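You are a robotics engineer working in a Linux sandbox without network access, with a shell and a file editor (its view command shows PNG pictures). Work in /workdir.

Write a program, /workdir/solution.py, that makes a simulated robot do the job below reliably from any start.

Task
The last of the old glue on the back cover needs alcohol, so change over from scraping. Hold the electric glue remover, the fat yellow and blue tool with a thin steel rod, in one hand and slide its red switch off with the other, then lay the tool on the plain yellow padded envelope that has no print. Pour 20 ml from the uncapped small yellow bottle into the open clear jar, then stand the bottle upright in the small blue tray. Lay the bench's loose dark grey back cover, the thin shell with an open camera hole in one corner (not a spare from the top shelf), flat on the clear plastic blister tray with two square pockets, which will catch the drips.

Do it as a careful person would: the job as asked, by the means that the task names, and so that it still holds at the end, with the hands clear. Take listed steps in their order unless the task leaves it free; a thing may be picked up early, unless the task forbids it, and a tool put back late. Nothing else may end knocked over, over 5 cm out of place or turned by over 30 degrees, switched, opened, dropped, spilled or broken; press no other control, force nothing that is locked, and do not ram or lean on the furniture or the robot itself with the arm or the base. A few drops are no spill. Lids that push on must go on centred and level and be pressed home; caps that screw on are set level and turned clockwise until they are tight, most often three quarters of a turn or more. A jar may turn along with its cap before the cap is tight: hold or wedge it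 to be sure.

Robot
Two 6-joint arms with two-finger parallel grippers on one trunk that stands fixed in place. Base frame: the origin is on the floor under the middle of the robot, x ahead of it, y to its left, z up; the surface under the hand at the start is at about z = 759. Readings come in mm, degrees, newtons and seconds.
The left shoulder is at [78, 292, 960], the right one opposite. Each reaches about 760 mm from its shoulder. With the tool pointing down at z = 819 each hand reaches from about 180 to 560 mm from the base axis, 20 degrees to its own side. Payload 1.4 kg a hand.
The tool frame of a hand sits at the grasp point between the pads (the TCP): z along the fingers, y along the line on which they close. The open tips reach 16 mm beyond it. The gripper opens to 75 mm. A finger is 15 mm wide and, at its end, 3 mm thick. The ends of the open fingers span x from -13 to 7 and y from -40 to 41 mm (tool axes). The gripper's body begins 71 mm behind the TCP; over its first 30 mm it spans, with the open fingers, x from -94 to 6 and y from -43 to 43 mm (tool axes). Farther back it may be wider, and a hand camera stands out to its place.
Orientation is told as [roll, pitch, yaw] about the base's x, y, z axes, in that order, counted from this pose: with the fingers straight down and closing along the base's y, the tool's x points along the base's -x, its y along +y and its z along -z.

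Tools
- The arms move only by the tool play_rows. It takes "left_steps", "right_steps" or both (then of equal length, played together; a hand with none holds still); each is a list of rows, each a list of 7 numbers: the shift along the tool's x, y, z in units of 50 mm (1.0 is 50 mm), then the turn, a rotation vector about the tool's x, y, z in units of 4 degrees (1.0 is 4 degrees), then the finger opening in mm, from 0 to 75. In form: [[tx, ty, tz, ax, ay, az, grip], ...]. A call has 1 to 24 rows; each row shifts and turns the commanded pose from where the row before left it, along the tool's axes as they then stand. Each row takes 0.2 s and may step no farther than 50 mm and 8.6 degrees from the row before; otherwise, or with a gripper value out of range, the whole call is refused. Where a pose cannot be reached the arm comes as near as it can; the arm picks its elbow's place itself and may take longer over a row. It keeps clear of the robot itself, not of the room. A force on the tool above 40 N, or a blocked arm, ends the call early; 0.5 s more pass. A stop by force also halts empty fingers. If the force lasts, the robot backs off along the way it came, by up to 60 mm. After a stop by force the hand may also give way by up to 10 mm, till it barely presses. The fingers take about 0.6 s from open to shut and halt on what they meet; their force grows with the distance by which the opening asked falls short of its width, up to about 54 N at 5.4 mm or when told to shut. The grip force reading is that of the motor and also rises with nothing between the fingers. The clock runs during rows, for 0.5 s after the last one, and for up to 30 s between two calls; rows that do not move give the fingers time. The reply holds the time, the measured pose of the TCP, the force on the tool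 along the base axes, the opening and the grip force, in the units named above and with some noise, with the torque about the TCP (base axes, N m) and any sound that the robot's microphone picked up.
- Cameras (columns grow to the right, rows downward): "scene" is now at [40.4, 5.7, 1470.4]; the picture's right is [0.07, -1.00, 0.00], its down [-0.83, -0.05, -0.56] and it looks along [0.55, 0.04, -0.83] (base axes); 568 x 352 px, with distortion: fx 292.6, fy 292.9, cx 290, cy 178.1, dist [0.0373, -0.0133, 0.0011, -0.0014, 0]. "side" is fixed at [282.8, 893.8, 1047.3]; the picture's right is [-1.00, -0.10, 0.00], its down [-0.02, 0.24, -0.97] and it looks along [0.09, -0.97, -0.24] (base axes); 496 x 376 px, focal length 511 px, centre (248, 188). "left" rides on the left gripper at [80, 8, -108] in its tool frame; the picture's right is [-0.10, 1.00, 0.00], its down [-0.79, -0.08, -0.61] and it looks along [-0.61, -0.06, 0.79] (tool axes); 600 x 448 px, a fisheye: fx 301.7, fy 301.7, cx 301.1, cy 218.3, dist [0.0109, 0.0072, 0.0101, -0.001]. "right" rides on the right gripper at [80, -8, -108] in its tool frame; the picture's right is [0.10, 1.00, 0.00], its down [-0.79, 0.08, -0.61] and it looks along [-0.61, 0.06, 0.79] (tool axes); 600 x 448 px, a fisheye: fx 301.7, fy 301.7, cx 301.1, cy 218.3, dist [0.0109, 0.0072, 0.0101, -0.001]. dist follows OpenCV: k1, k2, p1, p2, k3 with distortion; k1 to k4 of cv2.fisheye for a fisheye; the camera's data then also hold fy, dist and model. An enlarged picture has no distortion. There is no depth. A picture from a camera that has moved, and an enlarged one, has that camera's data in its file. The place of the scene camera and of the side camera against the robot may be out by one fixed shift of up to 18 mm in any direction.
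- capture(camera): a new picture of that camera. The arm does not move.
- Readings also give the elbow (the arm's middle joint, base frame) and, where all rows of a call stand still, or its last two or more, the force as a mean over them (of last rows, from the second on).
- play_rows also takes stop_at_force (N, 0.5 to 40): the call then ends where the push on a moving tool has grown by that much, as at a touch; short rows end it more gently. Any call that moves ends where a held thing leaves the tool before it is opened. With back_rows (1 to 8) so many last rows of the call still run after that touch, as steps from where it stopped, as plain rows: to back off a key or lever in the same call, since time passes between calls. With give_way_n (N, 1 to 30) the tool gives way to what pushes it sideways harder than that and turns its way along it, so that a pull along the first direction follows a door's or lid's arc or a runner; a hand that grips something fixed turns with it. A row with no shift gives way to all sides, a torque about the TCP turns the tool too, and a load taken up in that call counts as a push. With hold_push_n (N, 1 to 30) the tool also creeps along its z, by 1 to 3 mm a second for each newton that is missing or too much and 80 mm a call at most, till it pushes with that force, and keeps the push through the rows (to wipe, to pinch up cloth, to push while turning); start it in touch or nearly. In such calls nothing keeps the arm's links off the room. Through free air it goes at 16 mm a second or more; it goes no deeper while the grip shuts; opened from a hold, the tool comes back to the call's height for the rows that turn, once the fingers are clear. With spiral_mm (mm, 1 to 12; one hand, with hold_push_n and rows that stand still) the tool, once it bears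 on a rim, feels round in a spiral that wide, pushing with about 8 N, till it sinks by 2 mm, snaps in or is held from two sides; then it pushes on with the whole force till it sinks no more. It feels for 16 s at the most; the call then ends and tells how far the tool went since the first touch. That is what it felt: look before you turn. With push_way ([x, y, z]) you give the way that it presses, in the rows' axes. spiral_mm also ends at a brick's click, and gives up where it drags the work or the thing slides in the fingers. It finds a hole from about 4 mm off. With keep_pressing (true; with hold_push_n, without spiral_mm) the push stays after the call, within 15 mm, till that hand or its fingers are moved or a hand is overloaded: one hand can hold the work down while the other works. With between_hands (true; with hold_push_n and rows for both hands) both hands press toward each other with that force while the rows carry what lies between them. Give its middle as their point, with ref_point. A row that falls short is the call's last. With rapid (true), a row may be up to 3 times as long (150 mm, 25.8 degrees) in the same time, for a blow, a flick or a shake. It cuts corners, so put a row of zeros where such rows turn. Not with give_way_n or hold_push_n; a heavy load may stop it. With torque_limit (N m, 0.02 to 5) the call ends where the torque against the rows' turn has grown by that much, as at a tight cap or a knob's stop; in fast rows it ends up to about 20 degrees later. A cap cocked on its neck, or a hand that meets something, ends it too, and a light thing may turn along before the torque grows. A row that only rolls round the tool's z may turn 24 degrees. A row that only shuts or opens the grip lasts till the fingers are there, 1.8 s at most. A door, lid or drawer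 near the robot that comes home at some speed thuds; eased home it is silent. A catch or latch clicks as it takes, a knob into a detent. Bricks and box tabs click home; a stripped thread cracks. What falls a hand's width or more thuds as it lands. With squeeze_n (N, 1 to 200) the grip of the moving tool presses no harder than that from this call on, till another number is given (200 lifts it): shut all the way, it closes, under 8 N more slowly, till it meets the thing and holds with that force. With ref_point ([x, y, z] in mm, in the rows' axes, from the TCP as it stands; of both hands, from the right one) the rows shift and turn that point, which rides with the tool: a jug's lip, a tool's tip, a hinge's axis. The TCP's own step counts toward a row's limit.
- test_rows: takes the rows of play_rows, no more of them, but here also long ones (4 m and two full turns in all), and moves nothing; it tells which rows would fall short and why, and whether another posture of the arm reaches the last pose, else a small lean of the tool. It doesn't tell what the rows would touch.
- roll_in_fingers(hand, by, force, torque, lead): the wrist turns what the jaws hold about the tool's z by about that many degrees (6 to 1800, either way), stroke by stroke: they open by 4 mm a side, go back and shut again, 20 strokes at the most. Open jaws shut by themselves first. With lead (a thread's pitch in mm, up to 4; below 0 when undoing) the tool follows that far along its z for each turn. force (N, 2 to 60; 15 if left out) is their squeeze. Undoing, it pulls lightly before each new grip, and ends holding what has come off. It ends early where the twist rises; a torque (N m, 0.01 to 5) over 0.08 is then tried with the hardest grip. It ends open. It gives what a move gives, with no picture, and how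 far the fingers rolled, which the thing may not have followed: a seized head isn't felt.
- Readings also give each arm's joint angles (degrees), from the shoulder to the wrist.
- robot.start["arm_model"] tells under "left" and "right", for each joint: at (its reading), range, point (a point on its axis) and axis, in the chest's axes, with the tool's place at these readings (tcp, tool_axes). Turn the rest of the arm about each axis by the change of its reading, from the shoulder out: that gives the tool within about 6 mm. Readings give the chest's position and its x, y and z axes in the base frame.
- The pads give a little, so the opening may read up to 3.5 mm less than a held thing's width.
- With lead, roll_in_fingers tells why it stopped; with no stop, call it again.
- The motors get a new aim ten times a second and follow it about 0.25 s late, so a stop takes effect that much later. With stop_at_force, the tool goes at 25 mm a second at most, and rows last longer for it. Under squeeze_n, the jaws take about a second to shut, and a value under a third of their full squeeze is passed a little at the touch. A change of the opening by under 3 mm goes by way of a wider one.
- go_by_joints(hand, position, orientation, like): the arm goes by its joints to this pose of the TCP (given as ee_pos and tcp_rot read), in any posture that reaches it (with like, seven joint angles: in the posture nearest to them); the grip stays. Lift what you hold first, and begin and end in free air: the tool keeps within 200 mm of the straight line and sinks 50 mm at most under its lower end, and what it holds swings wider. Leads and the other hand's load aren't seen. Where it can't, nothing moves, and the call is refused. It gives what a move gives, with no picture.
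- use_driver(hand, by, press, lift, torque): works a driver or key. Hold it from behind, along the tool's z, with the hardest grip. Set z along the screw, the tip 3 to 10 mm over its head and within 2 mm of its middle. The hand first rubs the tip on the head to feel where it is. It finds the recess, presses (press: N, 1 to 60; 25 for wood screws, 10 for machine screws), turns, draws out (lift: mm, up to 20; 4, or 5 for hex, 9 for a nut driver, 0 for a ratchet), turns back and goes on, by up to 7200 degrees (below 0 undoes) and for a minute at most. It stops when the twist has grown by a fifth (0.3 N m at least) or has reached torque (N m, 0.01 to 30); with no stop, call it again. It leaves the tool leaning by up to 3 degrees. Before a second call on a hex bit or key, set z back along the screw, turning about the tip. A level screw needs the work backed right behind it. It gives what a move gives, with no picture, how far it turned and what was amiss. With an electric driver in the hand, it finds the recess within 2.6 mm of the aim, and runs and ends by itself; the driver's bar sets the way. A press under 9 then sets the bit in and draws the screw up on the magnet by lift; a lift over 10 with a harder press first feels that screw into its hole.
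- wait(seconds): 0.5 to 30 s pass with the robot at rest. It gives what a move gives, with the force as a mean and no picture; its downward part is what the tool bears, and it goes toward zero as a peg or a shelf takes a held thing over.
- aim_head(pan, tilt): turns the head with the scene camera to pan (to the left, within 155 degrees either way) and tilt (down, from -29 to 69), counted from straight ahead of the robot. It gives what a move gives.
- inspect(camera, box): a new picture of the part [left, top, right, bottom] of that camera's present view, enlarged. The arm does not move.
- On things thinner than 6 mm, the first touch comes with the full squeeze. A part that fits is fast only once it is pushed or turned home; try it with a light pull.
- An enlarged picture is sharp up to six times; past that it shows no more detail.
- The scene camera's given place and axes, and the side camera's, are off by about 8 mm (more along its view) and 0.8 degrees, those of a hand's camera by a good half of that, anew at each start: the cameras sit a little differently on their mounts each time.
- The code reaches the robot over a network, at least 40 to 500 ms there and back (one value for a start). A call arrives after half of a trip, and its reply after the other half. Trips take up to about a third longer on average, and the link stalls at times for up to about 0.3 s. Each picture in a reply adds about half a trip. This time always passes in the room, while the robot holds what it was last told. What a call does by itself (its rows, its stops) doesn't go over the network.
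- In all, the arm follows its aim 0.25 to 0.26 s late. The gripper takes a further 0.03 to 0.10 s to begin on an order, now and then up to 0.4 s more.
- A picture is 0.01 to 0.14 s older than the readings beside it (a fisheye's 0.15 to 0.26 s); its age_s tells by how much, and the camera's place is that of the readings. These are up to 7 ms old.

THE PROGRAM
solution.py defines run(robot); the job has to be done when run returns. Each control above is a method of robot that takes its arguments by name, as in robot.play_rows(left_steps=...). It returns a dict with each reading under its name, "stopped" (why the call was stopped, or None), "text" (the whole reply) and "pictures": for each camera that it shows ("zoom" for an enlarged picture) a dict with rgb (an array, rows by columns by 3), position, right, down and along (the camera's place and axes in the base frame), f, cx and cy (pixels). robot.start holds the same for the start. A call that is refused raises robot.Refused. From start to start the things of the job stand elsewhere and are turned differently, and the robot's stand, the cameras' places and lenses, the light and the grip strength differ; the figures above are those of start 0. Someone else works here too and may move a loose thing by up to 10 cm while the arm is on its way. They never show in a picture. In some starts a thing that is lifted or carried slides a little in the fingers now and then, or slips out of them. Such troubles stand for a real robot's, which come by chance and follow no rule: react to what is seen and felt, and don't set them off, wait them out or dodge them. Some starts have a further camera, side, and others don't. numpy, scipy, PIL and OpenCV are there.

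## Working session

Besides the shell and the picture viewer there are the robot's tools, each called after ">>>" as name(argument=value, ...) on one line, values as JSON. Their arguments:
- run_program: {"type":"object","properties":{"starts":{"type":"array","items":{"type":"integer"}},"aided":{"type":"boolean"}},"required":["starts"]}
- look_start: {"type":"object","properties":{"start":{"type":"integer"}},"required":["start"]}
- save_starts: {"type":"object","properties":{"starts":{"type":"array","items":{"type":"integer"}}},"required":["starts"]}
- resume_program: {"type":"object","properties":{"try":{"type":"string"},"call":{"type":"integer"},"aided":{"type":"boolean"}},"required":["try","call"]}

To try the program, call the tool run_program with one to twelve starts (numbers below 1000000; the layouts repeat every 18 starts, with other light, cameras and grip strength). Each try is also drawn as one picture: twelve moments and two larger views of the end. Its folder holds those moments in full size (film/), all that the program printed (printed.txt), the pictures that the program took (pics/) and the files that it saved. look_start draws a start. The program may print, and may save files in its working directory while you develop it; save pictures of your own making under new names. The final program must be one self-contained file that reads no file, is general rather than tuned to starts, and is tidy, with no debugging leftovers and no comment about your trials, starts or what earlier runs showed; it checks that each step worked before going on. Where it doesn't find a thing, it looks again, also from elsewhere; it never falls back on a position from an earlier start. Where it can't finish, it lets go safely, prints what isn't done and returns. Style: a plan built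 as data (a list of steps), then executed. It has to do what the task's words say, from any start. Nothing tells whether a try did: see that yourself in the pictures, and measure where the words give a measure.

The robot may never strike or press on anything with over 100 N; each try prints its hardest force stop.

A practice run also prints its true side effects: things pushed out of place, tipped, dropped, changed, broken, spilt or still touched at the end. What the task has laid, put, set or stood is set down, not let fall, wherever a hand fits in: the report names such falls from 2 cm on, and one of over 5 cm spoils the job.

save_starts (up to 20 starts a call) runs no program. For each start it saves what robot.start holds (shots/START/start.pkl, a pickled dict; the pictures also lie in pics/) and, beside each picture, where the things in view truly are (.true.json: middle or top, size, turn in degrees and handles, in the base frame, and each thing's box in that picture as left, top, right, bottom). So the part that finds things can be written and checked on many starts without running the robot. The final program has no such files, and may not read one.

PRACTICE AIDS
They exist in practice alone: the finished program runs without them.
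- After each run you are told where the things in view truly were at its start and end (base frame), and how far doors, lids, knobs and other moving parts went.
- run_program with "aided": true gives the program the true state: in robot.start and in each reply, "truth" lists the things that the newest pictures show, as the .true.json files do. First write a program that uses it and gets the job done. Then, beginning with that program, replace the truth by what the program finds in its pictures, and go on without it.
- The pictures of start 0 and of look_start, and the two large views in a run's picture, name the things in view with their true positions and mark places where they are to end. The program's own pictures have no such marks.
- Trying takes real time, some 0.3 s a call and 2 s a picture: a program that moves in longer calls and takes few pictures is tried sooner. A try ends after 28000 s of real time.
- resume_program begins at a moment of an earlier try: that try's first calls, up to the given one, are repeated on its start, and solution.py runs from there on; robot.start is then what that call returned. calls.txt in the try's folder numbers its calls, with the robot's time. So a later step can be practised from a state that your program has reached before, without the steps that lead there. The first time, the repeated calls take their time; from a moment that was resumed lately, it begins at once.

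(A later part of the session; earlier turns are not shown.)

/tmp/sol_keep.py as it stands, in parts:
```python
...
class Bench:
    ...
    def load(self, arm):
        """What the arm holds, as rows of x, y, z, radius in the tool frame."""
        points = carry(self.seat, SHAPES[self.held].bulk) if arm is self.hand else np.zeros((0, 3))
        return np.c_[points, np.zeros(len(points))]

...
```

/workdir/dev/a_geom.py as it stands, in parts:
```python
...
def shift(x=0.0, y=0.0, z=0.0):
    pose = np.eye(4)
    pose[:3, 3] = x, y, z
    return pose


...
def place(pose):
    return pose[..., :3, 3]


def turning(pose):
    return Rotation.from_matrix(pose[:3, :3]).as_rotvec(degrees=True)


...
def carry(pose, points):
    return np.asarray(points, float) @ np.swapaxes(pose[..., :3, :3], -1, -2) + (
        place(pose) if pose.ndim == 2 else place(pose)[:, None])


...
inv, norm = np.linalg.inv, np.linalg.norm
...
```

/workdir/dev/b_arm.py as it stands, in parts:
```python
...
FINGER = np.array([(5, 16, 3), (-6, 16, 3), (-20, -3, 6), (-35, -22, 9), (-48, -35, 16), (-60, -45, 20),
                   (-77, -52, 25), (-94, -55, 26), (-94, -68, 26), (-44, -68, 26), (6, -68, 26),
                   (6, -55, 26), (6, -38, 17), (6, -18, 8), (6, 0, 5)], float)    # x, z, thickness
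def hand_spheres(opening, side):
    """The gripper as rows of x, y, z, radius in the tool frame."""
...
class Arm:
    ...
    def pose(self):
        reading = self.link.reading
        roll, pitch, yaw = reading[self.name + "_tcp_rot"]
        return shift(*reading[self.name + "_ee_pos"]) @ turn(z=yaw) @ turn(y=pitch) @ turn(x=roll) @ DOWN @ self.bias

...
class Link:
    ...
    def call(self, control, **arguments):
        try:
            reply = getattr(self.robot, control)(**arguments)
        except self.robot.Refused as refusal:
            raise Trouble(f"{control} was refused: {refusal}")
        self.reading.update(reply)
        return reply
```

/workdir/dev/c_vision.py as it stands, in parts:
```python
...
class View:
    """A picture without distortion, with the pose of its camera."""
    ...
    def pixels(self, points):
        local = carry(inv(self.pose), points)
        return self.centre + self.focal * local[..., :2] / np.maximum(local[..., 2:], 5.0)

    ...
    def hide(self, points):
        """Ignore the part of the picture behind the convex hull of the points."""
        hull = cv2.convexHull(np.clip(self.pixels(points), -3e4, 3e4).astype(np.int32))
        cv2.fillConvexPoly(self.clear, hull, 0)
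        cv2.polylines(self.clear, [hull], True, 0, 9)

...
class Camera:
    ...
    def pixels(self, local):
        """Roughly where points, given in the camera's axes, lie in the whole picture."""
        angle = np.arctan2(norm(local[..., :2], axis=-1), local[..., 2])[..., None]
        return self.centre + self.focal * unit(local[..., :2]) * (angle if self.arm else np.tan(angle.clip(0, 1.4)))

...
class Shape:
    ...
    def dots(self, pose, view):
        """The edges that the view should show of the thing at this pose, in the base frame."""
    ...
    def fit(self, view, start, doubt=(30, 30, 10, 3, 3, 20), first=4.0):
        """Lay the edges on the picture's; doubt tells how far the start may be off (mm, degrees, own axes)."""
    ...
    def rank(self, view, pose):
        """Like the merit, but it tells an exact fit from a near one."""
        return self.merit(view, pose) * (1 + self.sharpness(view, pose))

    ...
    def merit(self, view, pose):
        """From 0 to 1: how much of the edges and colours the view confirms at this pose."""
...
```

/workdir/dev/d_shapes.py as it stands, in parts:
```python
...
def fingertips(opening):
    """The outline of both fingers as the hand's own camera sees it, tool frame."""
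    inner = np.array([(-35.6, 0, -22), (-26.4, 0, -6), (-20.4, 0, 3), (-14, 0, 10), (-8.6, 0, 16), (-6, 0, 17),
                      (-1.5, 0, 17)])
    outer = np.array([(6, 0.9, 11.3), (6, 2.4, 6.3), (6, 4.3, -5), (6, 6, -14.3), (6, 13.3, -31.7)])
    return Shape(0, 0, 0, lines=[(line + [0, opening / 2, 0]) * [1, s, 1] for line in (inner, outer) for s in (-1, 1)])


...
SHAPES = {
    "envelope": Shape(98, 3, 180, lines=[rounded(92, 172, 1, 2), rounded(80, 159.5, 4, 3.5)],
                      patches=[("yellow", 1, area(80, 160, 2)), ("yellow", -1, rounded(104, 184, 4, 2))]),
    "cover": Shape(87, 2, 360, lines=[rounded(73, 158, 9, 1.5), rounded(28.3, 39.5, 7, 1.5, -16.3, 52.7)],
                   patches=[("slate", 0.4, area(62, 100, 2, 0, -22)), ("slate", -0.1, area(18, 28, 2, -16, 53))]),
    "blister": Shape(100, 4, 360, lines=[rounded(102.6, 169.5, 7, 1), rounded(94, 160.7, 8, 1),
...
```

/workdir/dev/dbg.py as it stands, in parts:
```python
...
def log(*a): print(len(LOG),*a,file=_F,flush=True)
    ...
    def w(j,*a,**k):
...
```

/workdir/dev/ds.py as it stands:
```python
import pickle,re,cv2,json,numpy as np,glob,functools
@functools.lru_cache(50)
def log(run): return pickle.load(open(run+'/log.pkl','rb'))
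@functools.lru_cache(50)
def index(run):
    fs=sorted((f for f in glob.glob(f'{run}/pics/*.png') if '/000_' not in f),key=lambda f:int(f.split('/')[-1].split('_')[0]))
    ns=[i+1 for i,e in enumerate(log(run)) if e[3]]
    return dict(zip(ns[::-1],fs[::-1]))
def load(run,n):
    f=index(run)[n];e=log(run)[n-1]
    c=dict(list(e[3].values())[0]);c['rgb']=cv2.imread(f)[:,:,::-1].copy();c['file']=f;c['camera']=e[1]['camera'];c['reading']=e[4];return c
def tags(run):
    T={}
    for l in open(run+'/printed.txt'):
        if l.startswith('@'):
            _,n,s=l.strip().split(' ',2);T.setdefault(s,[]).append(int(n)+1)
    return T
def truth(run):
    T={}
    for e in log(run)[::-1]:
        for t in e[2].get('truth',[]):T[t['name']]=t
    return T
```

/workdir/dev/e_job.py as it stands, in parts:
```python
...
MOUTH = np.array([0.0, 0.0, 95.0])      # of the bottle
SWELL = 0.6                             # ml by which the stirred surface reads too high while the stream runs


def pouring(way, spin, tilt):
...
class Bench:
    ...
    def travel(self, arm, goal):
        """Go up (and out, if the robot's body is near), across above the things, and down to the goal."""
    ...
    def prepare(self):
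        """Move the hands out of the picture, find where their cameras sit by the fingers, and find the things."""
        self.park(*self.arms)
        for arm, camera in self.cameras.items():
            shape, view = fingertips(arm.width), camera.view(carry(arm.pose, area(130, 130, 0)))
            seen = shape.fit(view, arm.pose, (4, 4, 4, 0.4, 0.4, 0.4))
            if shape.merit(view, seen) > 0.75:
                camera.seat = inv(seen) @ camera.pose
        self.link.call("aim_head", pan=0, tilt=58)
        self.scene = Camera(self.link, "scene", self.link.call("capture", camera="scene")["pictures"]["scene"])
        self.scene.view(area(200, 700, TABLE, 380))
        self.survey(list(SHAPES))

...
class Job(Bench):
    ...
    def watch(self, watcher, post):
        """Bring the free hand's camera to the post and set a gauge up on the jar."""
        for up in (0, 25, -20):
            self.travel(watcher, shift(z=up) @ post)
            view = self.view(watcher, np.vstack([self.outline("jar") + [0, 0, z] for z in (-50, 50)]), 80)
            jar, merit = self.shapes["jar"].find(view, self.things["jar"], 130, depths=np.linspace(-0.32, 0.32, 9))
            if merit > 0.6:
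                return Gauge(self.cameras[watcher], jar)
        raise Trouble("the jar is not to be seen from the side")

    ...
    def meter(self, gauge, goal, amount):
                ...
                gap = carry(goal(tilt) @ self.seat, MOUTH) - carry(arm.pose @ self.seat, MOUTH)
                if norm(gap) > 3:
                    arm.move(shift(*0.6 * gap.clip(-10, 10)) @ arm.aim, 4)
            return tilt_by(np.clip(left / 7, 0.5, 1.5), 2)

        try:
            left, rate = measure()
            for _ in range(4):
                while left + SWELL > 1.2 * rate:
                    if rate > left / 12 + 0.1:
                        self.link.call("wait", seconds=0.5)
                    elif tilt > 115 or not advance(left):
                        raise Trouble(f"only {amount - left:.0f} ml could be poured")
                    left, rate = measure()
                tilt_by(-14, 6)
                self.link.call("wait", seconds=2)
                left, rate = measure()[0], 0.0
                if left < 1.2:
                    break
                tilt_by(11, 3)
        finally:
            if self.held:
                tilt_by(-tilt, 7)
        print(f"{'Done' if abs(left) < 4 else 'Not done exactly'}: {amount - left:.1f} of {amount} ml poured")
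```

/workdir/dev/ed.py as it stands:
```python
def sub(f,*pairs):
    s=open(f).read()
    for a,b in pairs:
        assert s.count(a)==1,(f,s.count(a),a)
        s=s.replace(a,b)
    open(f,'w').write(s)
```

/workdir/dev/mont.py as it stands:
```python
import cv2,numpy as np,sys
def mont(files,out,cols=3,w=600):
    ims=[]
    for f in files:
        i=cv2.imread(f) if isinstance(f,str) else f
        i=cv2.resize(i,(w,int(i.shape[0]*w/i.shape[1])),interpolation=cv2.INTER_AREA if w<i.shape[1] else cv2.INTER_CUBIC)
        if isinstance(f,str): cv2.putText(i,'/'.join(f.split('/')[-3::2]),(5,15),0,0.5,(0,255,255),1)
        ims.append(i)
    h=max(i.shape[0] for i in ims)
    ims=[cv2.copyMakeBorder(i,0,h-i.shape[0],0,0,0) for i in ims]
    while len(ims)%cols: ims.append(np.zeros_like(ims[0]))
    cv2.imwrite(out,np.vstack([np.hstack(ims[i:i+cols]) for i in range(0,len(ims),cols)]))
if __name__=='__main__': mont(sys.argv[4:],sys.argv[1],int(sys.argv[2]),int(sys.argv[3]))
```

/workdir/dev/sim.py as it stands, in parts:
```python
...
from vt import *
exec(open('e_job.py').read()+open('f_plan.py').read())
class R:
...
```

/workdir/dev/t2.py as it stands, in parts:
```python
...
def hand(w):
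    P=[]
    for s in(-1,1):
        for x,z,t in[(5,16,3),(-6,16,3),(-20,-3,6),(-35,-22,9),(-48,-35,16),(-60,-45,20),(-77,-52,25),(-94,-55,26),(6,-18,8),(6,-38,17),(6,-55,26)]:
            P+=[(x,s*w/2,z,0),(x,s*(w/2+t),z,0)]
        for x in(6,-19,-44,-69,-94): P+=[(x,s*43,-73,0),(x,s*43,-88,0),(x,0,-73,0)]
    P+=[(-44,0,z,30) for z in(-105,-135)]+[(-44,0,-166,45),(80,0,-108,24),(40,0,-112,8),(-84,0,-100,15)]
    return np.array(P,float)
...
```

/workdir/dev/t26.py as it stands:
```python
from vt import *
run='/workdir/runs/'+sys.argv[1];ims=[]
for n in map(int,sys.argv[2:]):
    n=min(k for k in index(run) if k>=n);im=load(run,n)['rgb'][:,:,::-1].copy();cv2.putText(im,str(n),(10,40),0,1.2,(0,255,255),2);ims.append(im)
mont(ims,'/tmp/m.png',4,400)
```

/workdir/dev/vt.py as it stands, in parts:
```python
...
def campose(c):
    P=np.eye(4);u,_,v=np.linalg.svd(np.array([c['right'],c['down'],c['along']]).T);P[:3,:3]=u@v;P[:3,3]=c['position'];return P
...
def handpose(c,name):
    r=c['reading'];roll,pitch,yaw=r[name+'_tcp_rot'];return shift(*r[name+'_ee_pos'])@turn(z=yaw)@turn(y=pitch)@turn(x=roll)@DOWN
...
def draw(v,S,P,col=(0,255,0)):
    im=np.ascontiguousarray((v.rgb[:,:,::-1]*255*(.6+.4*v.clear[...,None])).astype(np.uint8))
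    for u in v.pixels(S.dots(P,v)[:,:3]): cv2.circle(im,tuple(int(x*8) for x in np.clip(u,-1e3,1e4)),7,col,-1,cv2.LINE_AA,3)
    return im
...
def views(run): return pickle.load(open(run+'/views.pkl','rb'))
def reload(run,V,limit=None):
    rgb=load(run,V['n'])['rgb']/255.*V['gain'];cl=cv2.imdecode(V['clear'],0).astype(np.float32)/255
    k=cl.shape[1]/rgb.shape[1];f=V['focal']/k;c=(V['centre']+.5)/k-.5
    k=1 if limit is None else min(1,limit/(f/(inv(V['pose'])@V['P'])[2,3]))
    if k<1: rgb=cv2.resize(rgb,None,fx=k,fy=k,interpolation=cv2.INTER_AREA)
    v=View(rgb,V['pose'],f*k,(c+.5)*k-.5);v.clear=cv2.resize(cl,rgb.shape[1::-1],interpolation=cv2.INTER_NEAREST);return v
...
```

View /tmp/m.png

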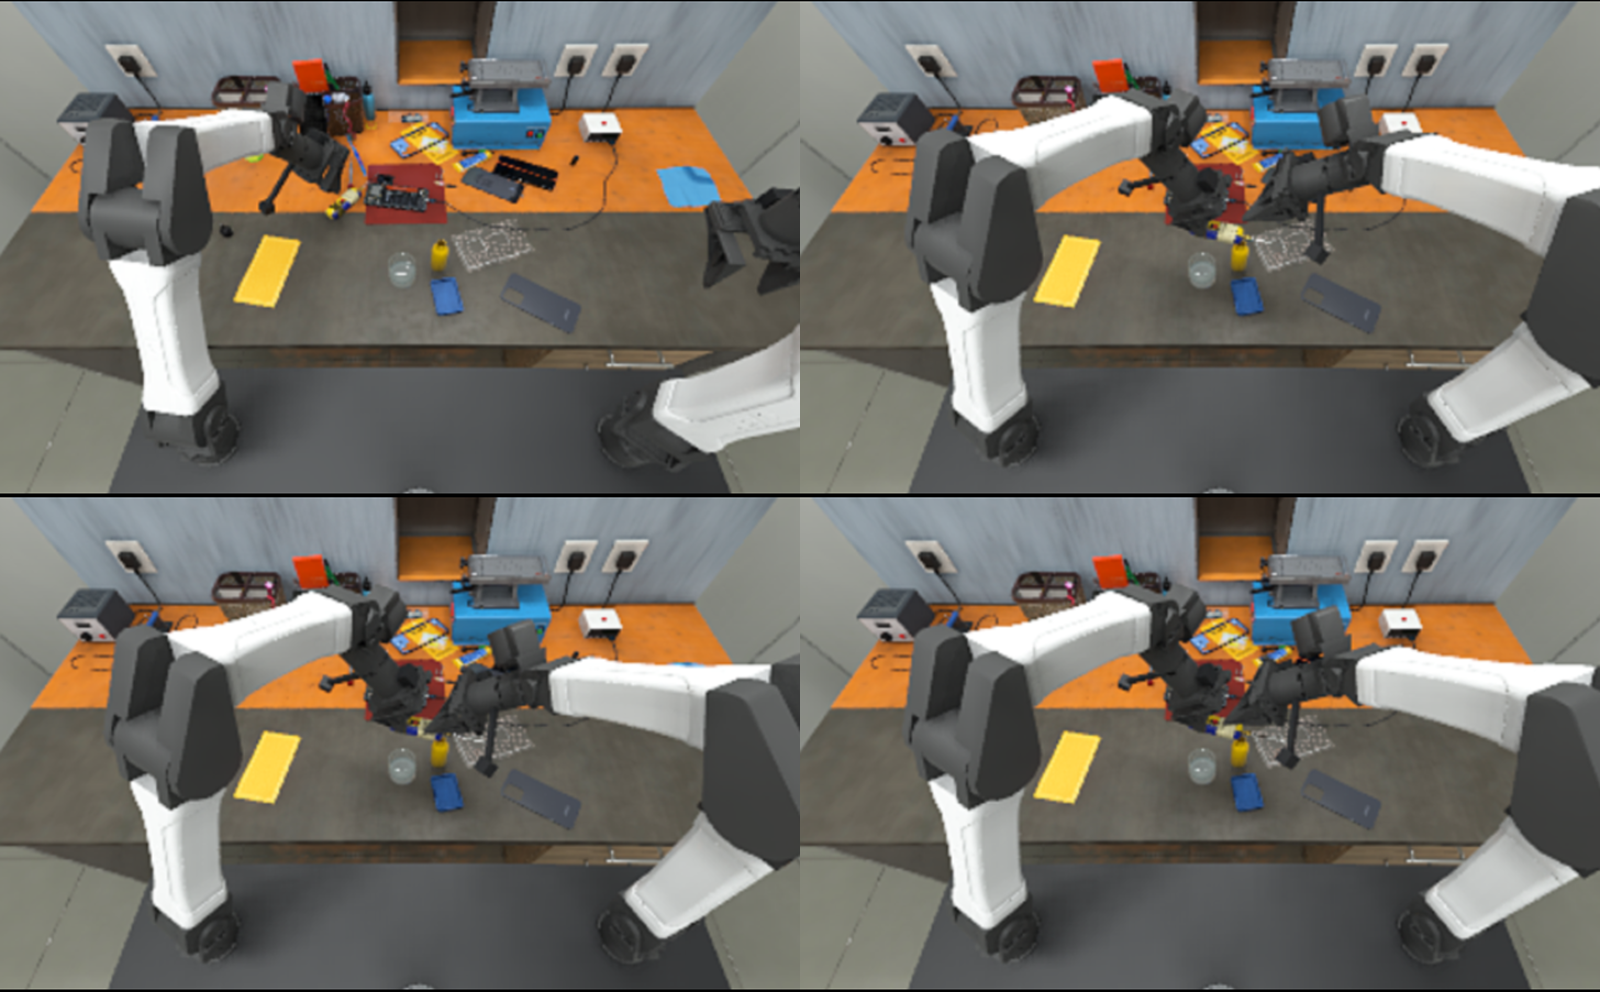

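```bash
cd /workdir/dev; cat > t52.py <<'E'
from vt import *
ims=[]
for run,n in (('016_start51',40),('016_start51',63),('016_start51',334),('016_start50',0),('016_start50',1),('016_start47',1)):
    run='/workdir/runs/'+run;Vs=views(run);L=[l.split() for l in open(run+'/log.txt')]
    if n==0:n=[int(w[0]) for w in L if len(w)>1 and w[1]=='switch'][1]
    if n==1:n=[int(w[0]) for w in L if len(w)>1 and w[1]=='lamp'][0]
    fing=[V for V in Vs if V['name']=='fingers'];S=SHAPES['tool']
    c=load(run,n);V=[V for V in Vs if V['n']<=n and 'see_switch' in V['who']][-1]
    F=fing[c['camera']=='right'];seat=inv(F['P'])@F['pose']
    v=View(c['rgb']/255.*V['gain'],campose(c),c['f'],np.array([c['cx'],c['cy']])-.5);k=min(1,4*130/v.focal)
    v=View(cv2.resize(v.rgb,None,fx=k,fy=k,interpolation=cv2.INTER_AREA),v.pose,v.focal*k,(v.centre+.5)*k-.5);hand=v.pose@inv(seat)
    H=hand_spheres(0,1)[:4*len(FINGER),:3];v.hide(carry(hand,H))
    c0=load(run,V['n']);guess=campose(c0)@inv(V['pose'])@V['P']
    fits=[S.fit(v,guess@shift(x,y,z),(8,8,8,3,3,3)) for x in(0,-8) for y in(-6,0,6) for z in (0,-6,-12)]
    P=max(fits,key=lambda P:S.rank(v,P));print(n,S.merit(v,P),carry(inv(P)@hand,[-3,0,16]),carry(inv(guess)@hand,[-3,0,16]),turning(inv(guess)@P),place(seat))
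    im=draw(v,S,P)
    for u in v.pixels(fingertips(0).dots(hand,v)[:,:3]): cv2.circle(im,tuple(int(x*8) for x in np.clip(u,-1e3,1e4)),7,(0,0,255),-1,cv2.LINE_AA,3)
    ims.append(im)
mont(ims,'/tmp/m.png',3,520)
E
python t52.py
```

```text
40 0.732114164932114 [23.45 -3.04 46.29] [23.56 -2.94 46.36] [-0.24  0.22  0.16] [  75.11   -9.53 -108.51]
63 0.1597876637861995 [ -3.43 -19.19  28.72] [-10.41  -7.19  14.56] [-0.31 -0.14 -1.53] [  75.11   -9.53 -108.51]
334 0.12693459411325506 [-2.43 -9.85 18.95] [-8.17 -4.47 14.93] [ 2.3   1.65 -0.31] [  75.11   -9.53 -108.51]
42 0.6715756842409173 [24.99  0.38 43.7 ] [24.75  0.4  43.4 ] [0.34 0.08 0.07] [  73.97   -3.18 -107.28]
59 0.5143390345702519 [ 1.91  0.56 24.6 ] [-3.44 -1.76 19.94] [ 0.29  1.32 -0.04] [  73.97   -3.18 -107.28]
55 0.5752998682008885 [ 1.88 -0.33 25.01] [-3.24 -0.18 23.45] [-0.18  0.96  0.2 ] [  79.53   -6.52 -115.58]
```

View /tmp/m.png

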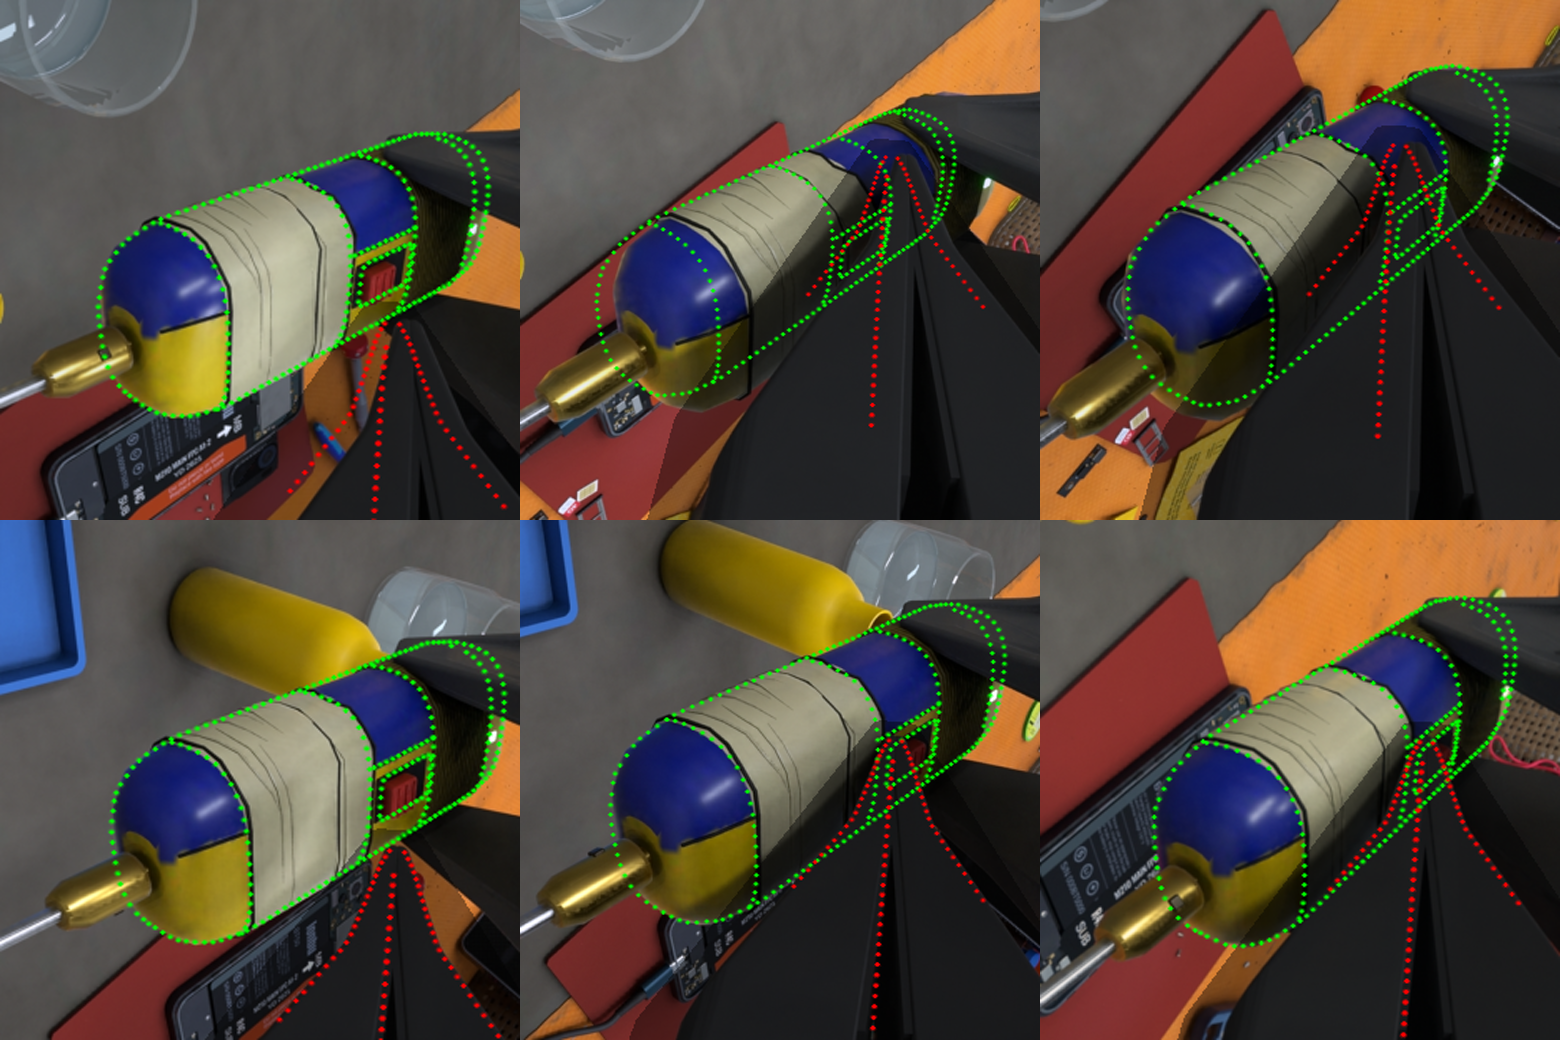

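```bash
cd /workdir/dev; grep -h "see fingers" ../runs/016_start5[01]/log.txt; for r in ../runs/01[346]_start*; do echo -n "$(basename $r): $(grep 'see fingers' $r/log.txt | awk '{printf "%s ", $5}') | "; done; echo; python mont.py /tmp/m.png 2 700 ../runs/016_start51/v003_fingers.jpg ../runs/016_start51/v004_fingers.jpg
```

```text
3 see fingers prepare 1.00 [256.  475.1 995.6] tilt [0.2 0.6] yaw -170.0 
4 see fingers prepare 0.99 [ 253.2 -475.3  986.4] tilt [-0.2 -0.2] yaw 170.3 
3 see fingers prepare 0.98 [257.2 471.  991.9] tilt [0.3 0.2] yaw -169.8 
4 see fingers prepare 0.59 [ 254.2 -469.4  985. ] tilt [-0.3 -0.3] yaw 170.0 
013_start23: 1.00 0.99  | 013_start24: 0.51 0.96  | 013_start27: 0.99 1.00  | 013_start29: 0.99 0.97  | 013_start30: 1.00 0.99  | 013_start31: 0.98 0.98  | 014_start32: 1.00 1.00  | 014_start33: 0.99 0.98  | 014_start34: 0.99 0.99  | 014_start35: 0.98 0.98  | 014_start36: 1.00 0.97  | 014_start37: 1.00 0.99  | 014_start38: 1.00 0.98  | 014_start39: 1.00 0.99  | 014_start40: 0.99 0.99  | 014_start41: 0.99 0.99  | 016_start42: 0.99 0.98  | 016_start43: 0.99 0.99  | 016_start44: 0.99 0.99  | 016_start45: 1.00 1.00  | 016_start46: 1.00 1.00  | 016_start47: 1.00 0.97  | 016_start48: 0.98 0.98  | 016_start49: 0.99 0.99  | 016_start50: 1.00 0.99  | 016_start51: 0.98 0.59  | 
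```

View /tmp/m.png

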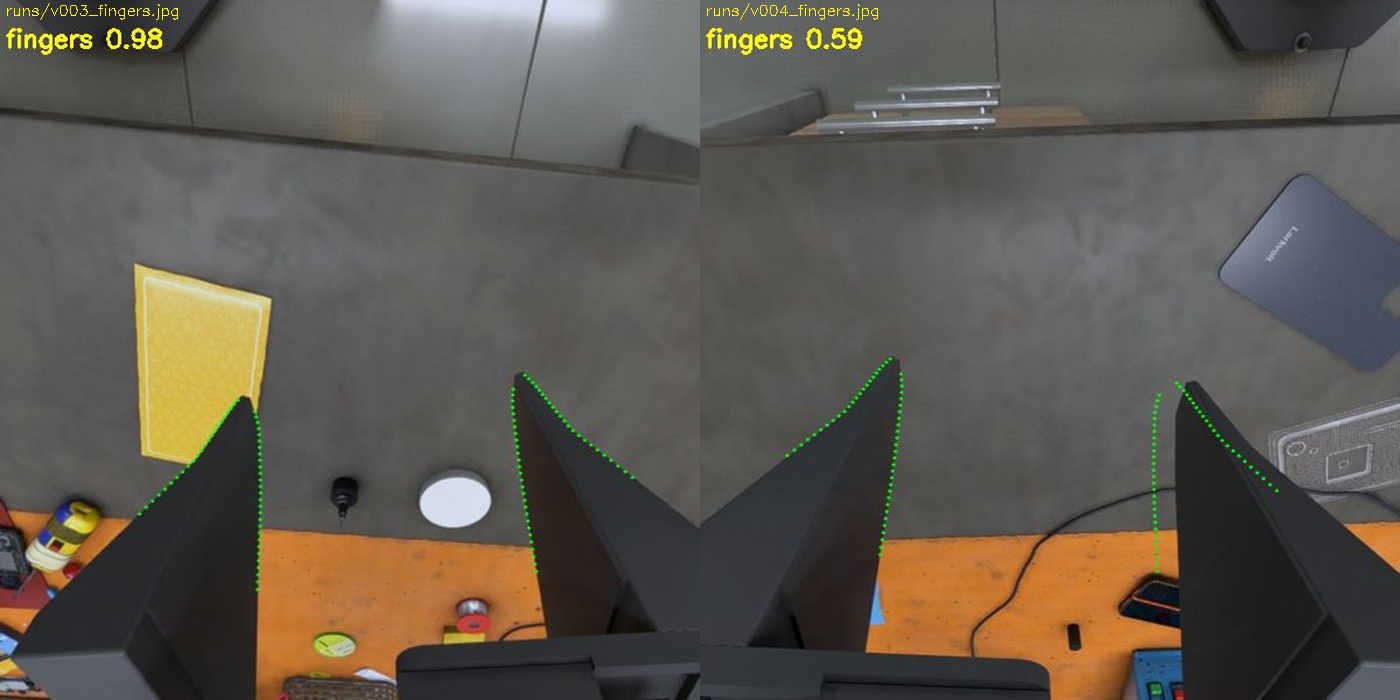

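```bash
cd /workdir/dev; cat > t53.py <<'E'
from vt import *
import glob
seats=[]
for run in sorted(glob.glob('/workdir/runs/01[1-6]_start*')):
    try:Vs=[V for V in views(run) if V['name']=='fingers']
    except Exception: continue
    line=run[-11:]
    for V,name in zip(Vs,('left','right')):
        v=reload(run,V);c=load(run,V['n']);hand=handpose(c,name);shape=fingertips(c['reading'][name+'_gripper_width'])
        t=time.time()
        fits=[shape.fit(v,hand@shift(*offset),(6,6,6,.4,.4,.4)) for offset in product((-5,5),repeat=3)]
        P=max(fits,key=lambda p:shape.rank(v,p));ok=sum(shape.merit(v,p)>.9 for p in fits)
        line+=' | %.2f -> %.2f (%d) d%s was %s'%(V['m'],shape.merit(v,P),ok,np.round(place(inv(hand)@P),1),np.round(place(inv(hand)@V['P']),1))
    if min(V['m'] for V in Vs)<.95 or '(0)' in line or '(1)' in line or run[-1]=='5': print(line,'%.1f'%(time.time()-t))
E
python t53.py
```

```text
011_start25 | 0.99 -> 1.00 (3) d[ 6.7 -5.8 -3.7] was [ 6.7 -5.8 -3.6] | 1.00 -> 1.00 (7) d[ 3.2 -5.2  0.7] was [ 3.1 -5.2  0.8] 0.2
011_start28 | 0.59 -> 1.00 (3) d[14.7  1.4 -7.9] was [ 8.9 -2.4  2.7] | 0.98 -> 0.98 (8) d[1.9 0.6 0.3] was [1.9 0.6 0.3] 0.2
013_start24 | 0.51 -> 1.00 (3) d[12.1 -4.  -8.5] was [ 6.5 -1.9  1.8] | 0.96 -> 0.97 (8) d[ 4.8  0.  -6.1] was [ 4.8  0.  -5.9] 0.2
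014_start35 | 0.98 -> 0.98 (8) d[ 3.5  2.3 -3.7] was [ 3.5  2.3 -3.7] | 0.98 -> 0.98 (7) d[ 3.8 -1.3  3.1] was [ 3.9 -1.3  3. ] 0.3
/015_start6 | 0.99 -> 1.00 (7) d[ 2.6 -2.1  5.6] was [ 2.6 -2.1  5.5] | 0.56 -> 1.00 (5) d[  9.2   5.3 -11.5] was [3.2 3.1 0.1] 0.2
016_start45 | 1.00 -> 1.00 (6) d[ 7.2 -0.5  2.6] was [ 7.2 -0.5  2.5] | 1.00 -> 1.00 (4) d[-1.1  5.3  4.7] was [-1.1  5.3  4.7] 0.3
016_start51 | 0.98 -> 0.98 (8) d[ 1.9  0.8 -2.9] was [ 1.8  0.8 -2.8] | 0.59 -> 1.00 (3) d[ 11.    4.3 -10.1] was [5.3 2.1 0.4] 0.2
```

```bash
cd /workdir/dev; python - <<'E'
from ed import sub
sub('e_job.py',("""            seen = shape.fit(view, arm.pose, (4, 4, 4, 0.4, 0.4, 0.4))
""","""            seen = max((shape.fit(view, arm.pose @ shift(*offset), (6, 6, 6, 0.4, 0.4, 0.4))
                        for offset in product((-8, 0, 8), repeat=3)), key=lambda pose: shape.rank(view, pose))
"""))
E
for s in 42 47 51 43 49; do echo "== $s"; grep -E "gauge" ../runs/016_start$s/log.txt | awk '$2=="gauge" && ($3>2 || $3=="failed") {printf "%s@%s/%s  ", $3,$9,$11}'; echo; done
```

```text
== 42
3.55@83.5/524.5  7.02@85.0/526.1  9.64@85.0/528.1  10.47@85.0/530.0  11.05@86.4/531.6  13.55@87.5/533.2  16.31@87.7/535.0  16.91@87.7/536.9  17.03@88.0/538.5  17.92@88.7/540.0  18.28@88.7/541.9  17.59@89.0/543.5  17.89@89.6/545.0  19.31@90.0/546.6  19.23@90.0/548.5  19.20@90.5/550.1  19.21@91.0/551.7  21.66@91.6/553.2  22.12@77.7/558.1  
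== 47
6.49@84.3/273.0  8.97@84.3/274.3  10.15@84.3/275.6  10.86@85.6/276.6  11.71@87.1/277.6  14.83@87.1/278.9  15.89@87.1/280.2  15.67@87.1/281.5  15.31@87.8/282.5  15.86@88.5/283.6  18.13@88.5/284.9  18.72@88.5/286.3  18.01@88.5/287.6  18.22@88.6/288.7  19.37@89.3/289.9  19.85@89.3/291.3  19.21@89.3/292.7  18.97@89.8/293.7  19.49@90.6/294.8  21.88@90.6/296.2  21.72@77.1/300.2  
== 51
2.79@84.8/729.6  5.63@86.1/731.2  8.51@86.0/733.0  9.91@86.0/734.8  10.34@87.8/736.3  12.79@89.2/737.8  15.73@89.2/739.7  16.77@89.2/741.5  16.04@89.2/743.3  15.79@89.9/744.8  18.14@90.1/746.4  19.20@90.1/748.2  18.60@90.1/750.0  19.32@90.9/751.5  20.05@90.8/753.4  19.32@90.8/755.2  19.16@91.4/756.9  19.84@91.6/758.4  19.82@91.6/760.2  19.81@92.4/761.7  21.95@93.0/763.2  22.19@79.2/767.8  
== 43
4.35@85.0/281.9  7.15@84.9/283.3  8.74@84.9/284.8  9.63@84.9/286.2  9.23@86.0/287.4  11.28@87.9/288.6  13.64@87.9/290.1  15.65@87.9/291.5  16.55@87.9/293.0  17.08@87.9/294.4  17.84@87.9/295.8  17.79@87.9/297.2  17.18@87.9/298.4  17.02@88.7/299.7  17.24@89.4/300.9  18.97@89.6/302.1  18.44@76.4/308.0  18.42@87.5/310.7  18.50@88.1/311.9  18.50@88.1/313.2  18.70@88.7/314.4  18.78@89.4/315.8  19.12@90.0/316.9  19.32@90.0/318.5  19.37@90.6/319.7  19.86@90.6/320.9  20.12@90.6/322.5  21.64@90.7/324.0  21.03@77.1/328.3  
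== 49
failed@/  3.85@84.0/346.4  6.43@85.3/347.8  8.24@85.3/349.5  9.25@87.0/351.0  13.31@88.3/352.4  16.23@88.3/354.2  16.92@88.4/355.9  15.89@88.4/357.6  17.24@89.1/359.0  18.82@89.1/360.7  19.54@89.1/362.4  18.63@89.1/364.2  18.54@89.7/365.6  18.98@89.7/367.0  18.99@89.7/368.6  19.35@90.4/370.1  20.89@90.3/371.8  20.15@76.9/376.4  
```

```bash
cd /workdir/dev; python - <<'E'
from ed import sub
sub('e_job.py',("""                while left + SWELL > 1.2 * rate:
""","""                while left + SWELL * (rate > 0.3) > max(1.2 * rate, GUSH / 2):
"""),("""                if left < 1.2:
""","""                if left < 0.6 * GUSH:
"""),("""SWELL = 0.6                             # ml by which the stirred surface reads too high while the stream runs
""","""SWELL = 0.6                             # ml by which the stirred surface reads too high while the stream runs
GUSH = 2.0                              # ml that come at once when the stream starts afresh
"""))
E
grep -n -B12 -A14 "gauge failed" ../runs/016_start49/log.txt | cut -c1-170
```

```text
151-117    grip [-1.2  0.6 51.7] z [-31.5   0.1 -47.9] y [ 0.2 57.3  0. ]
152-117 >> pour [20] cpu 173 wall 1110
153-117 >> look ['left', 'jar', ''] cpu 174 wall 1111
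154-119    mv l travel 35 at [393.9 181.5 928. ] lag [-0.2 -0.1 -2.4] [ 0.7  0.3 -0.3] F [2.5, 0.3, -0.2] w 33.7 55.1 t 245.6
155-120 see jar spot 0.88 [471.3 127.4 744.1] tilt [ 3.1 -2.4] yaw 7.4 ('d', [-14.1, 18.5, -10.5])
156-120 >> check_hold [] cpu 175 wall 1128
157-121 see bottle check_hold 0.81 [397.2 181.3 876.3] tilt [-2.9  1.6] yaw 85.6 
158-121    grip [-1.3  0.6 51.8] z [-31.5   0.2 -47.9] y [ 0.2 57.3  0.1]
159-122    mv l travel 8 at [504.9 149.1 913.9] lag [ 0.3 -0.7  5.8] [-0.  -0.4 -0.5] F [-1.6, -0.3, 1.5] w 33.7 55.5 t 250.6
160-123    mv r travel 15 at [512.5 -62.3 868.7] lag [ -2.9  -3.9 -10.2] [-1.2  1.7 -0.5] F [12.2, 5.2, 1.3] w 75.2 0.1 t 256.2
161-124 see jar watch 0.98 [469.8 133.3 771.7] tilt [-1.8 -4.4] yaw 4.1 ('d', [-11.2, 13.5, 20.8])
162-124 >> meter ['', '', 20] cpu 178 wall 1153
163:127 gauge failed
164-128    mv l tilt_by 4 at [498.5 144.2 918.9] lag [-1.8 -0.1 -0.4] [ 0.9 -0.   0.2] F [-6.5, -0.7, -1.5] w 33.7 55.1 t 265.3
165-128 !! meter Trouble('the level in the jar cannot be read')
166-128 >> park ['right'] cpu 183 wall 1178
167-129    mv r travel 15 at [ 260.4 -468.1  984.1] lag [ 0.4  1.9 -0.9] [0.4 0.2 0.5] F [-0.3, 0.5, 0.0] w 75.2 0.1 t 270.9
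168-129 !! pour Trouble('the level in the jar cannot be read')
169-129 >> pour [20] cpu 183 wall 1186
170-129 >> look ['left', 'jar', ''] cpu 184 wall 1188
171-130    mv l travel 10 at [381.6 182.5 926.8] lag [-0.4  0.7 -0.1] [0.8 0.3 0.2] F [1.9, -0.6, -0.1] w 33.7 55.2 t 274.5
172-131 see jar spot 0.89 [481.9 122.5 750.4] tilt [-0.3 -0.5] yaw 10.6 ('d', [0.9, 2.7, -0.6])
173-131 >> check_hold [] cpu 185 wall 1198
174-132 see bottle check_hold 0.81 [381.6 184.1 875. ] tilt [ 0.6 -0.3] yaw 92.5 
175-132    grip [-1.3  0.6 51.8] z [-31.5   0.2 -47.8] y [ 0.2 57.3  0.1]
176-133    mv l travel 11 at [510.7 145.  912. ] lag [ 0.5 -0.5  4.4] [-0.2 -0.3  0.5] F [-0.7, 0.5, 0.7] w 33.7 55.3 t 280.2
177-134    mv r travel 13 at [480.2 -61.9 883.9] lag [ 1.6 -1.3  5.5] [-0.  -0.5 -0.6] F [-1.0, -1.1, 1.7] w 75.2 0.1 t 284.1
```

```bash
cd /workdir/dev; python t26.py 016_start49 124 125 136 140; cp /tmp/m.png /tmp/a.png; python mont.py /tmp/b.png 4 400 ../runs/016_start49/v124_jar.jpg ../runs/016_start49/v135_jar.jpg; python -c "
import cv2,numpy as np
a=cv2.imread('/tmp/a.png');b=cv2.imread('/tmp/b.png');cv2.imwrite('/tmp/m.png',np.vstack([a,b]))"; grep -E "^13[4-9]|^140" ../runs/016_start49/log.txt | cut -c1-150
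```

```text
134    mv r travel 13 at [480.2 -61.9 883.9] lag [ 1.6 -1.3  5.5] [-0.  -0.5 -0.6] F [-1.0, -1.1, 1.7] w 75.2 0.1 t 284.1
135 see jar watch 0.95 [475.7 146.8 779. ] tilt [-3.2 -4.6] yaw 6.6 ('d', [-5.4, 25.8, 28.5])
135 >> meter ['', '', 20] cpu 187 wall 1221
136 gauge 0.00 level 26.76 sharp 0.63/0.63 tilt 25.1 t 284.1
136 >> check_hold [] cpu 188 wall 1226
137 see bottle check_hold 0.81 [528.2 160.6 865.1] tilt [-18.5 -15.8] yaw 84.0 
137    grip [-1.4  0.7 52.2] z [-31.5   0.2 -47.9] y [ 0.1 57.3  0.1]
138 see jar spot 0.96 [486.2 114.4 746.1] tilt [-2.2  2.5] yaw 12.0 ('d', [5.1, -6.5, -4.3])
139    mv l settle 5 at [510.6 150.6 862.6] lag [-1.3  0.2 -7.4] [0.1 1.4 0.1] F [5.0, -0.2, 0.2] w 33.4 54.8 t 290.2
140    mv l settle 1 at [511.8 151.4 869.3] lag [-1.7  1.  -7.3] [ 0.1  1.  -0.1] F [4.8, -1.1, -0.4] w 33.4 54.9 t 291.1
```

View /tmp/m.png

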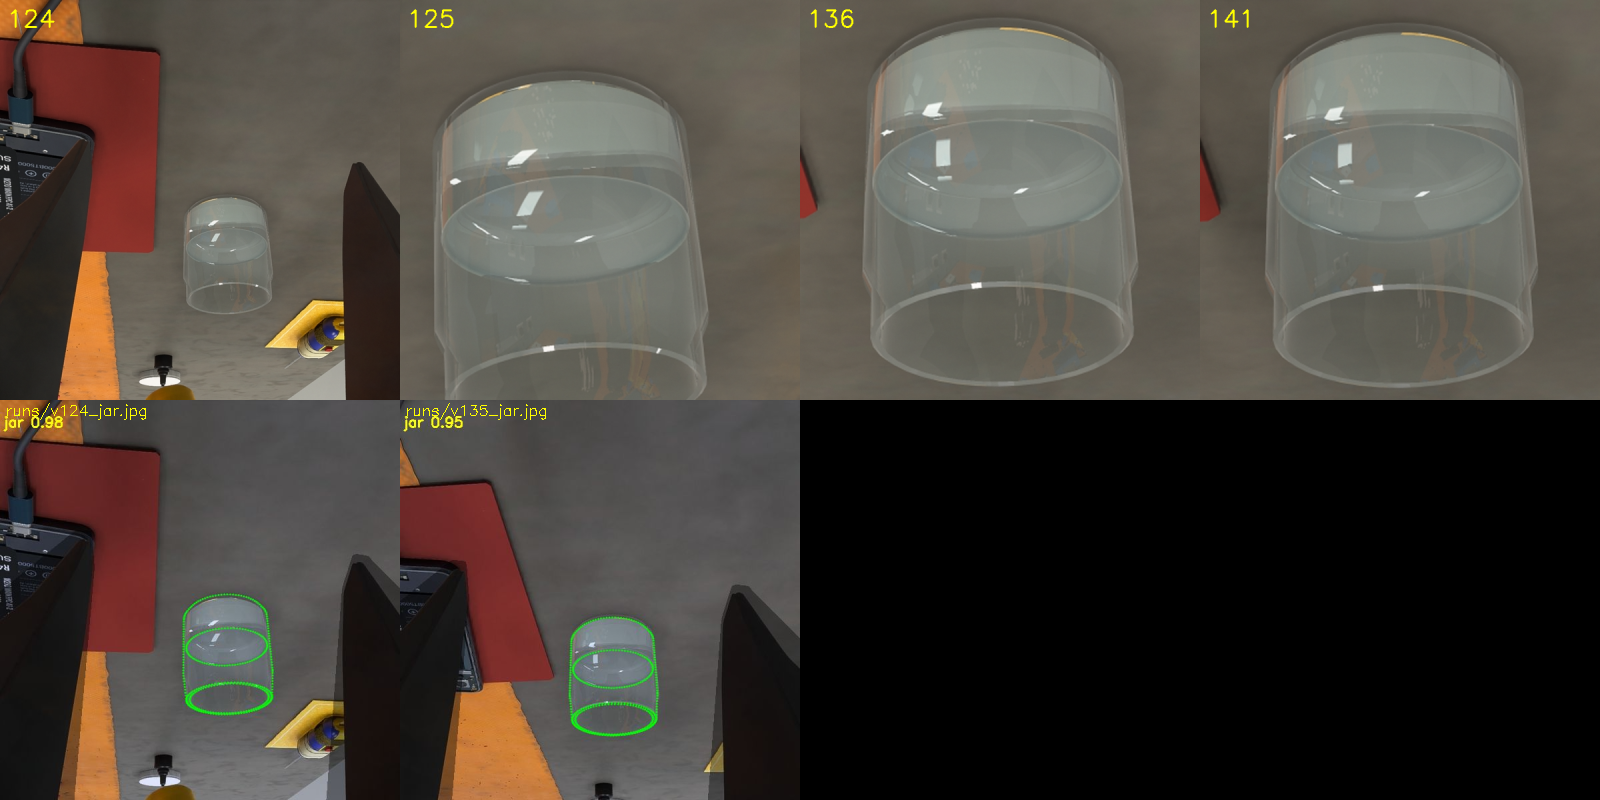

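```bash
cd /workdir/dev; python - <<'E'
from ed import sub
sub('e_job.py',("""            self.travel(watcher, shift(z=up) @ post)
""","""            self.travel(watcher, shift(z=up) @ post)
            self.link.call("wait", seconds=1)
"""))
E
sh mk.sh; awk 'length>120' a_geom.py b_arm.py c_vision.py d_shapes.py e_job.py f_plan.py; timeout 500 sh simall.sh 0 0 2>&1 | tail -5 | cut -c1-200; grep -c "_F=open" ../solution.py
```

```text
15 slack=10 room=15(take:bottle:grip>tray) body=19 seen=69 (lrr) bl=0(92 47 19 41 )
Done: 20.0 of 20 ml poured
16 slack=9 room=17 body=19 seen=6(look:jar) (llr) bl=0(100 47 11 41 )
Done: 20.0 of 20 ml poured
17 slack=6 room=17 body=19 seen=0(look:jar) (llr) bl=0(100 71 27 35 )
1
```

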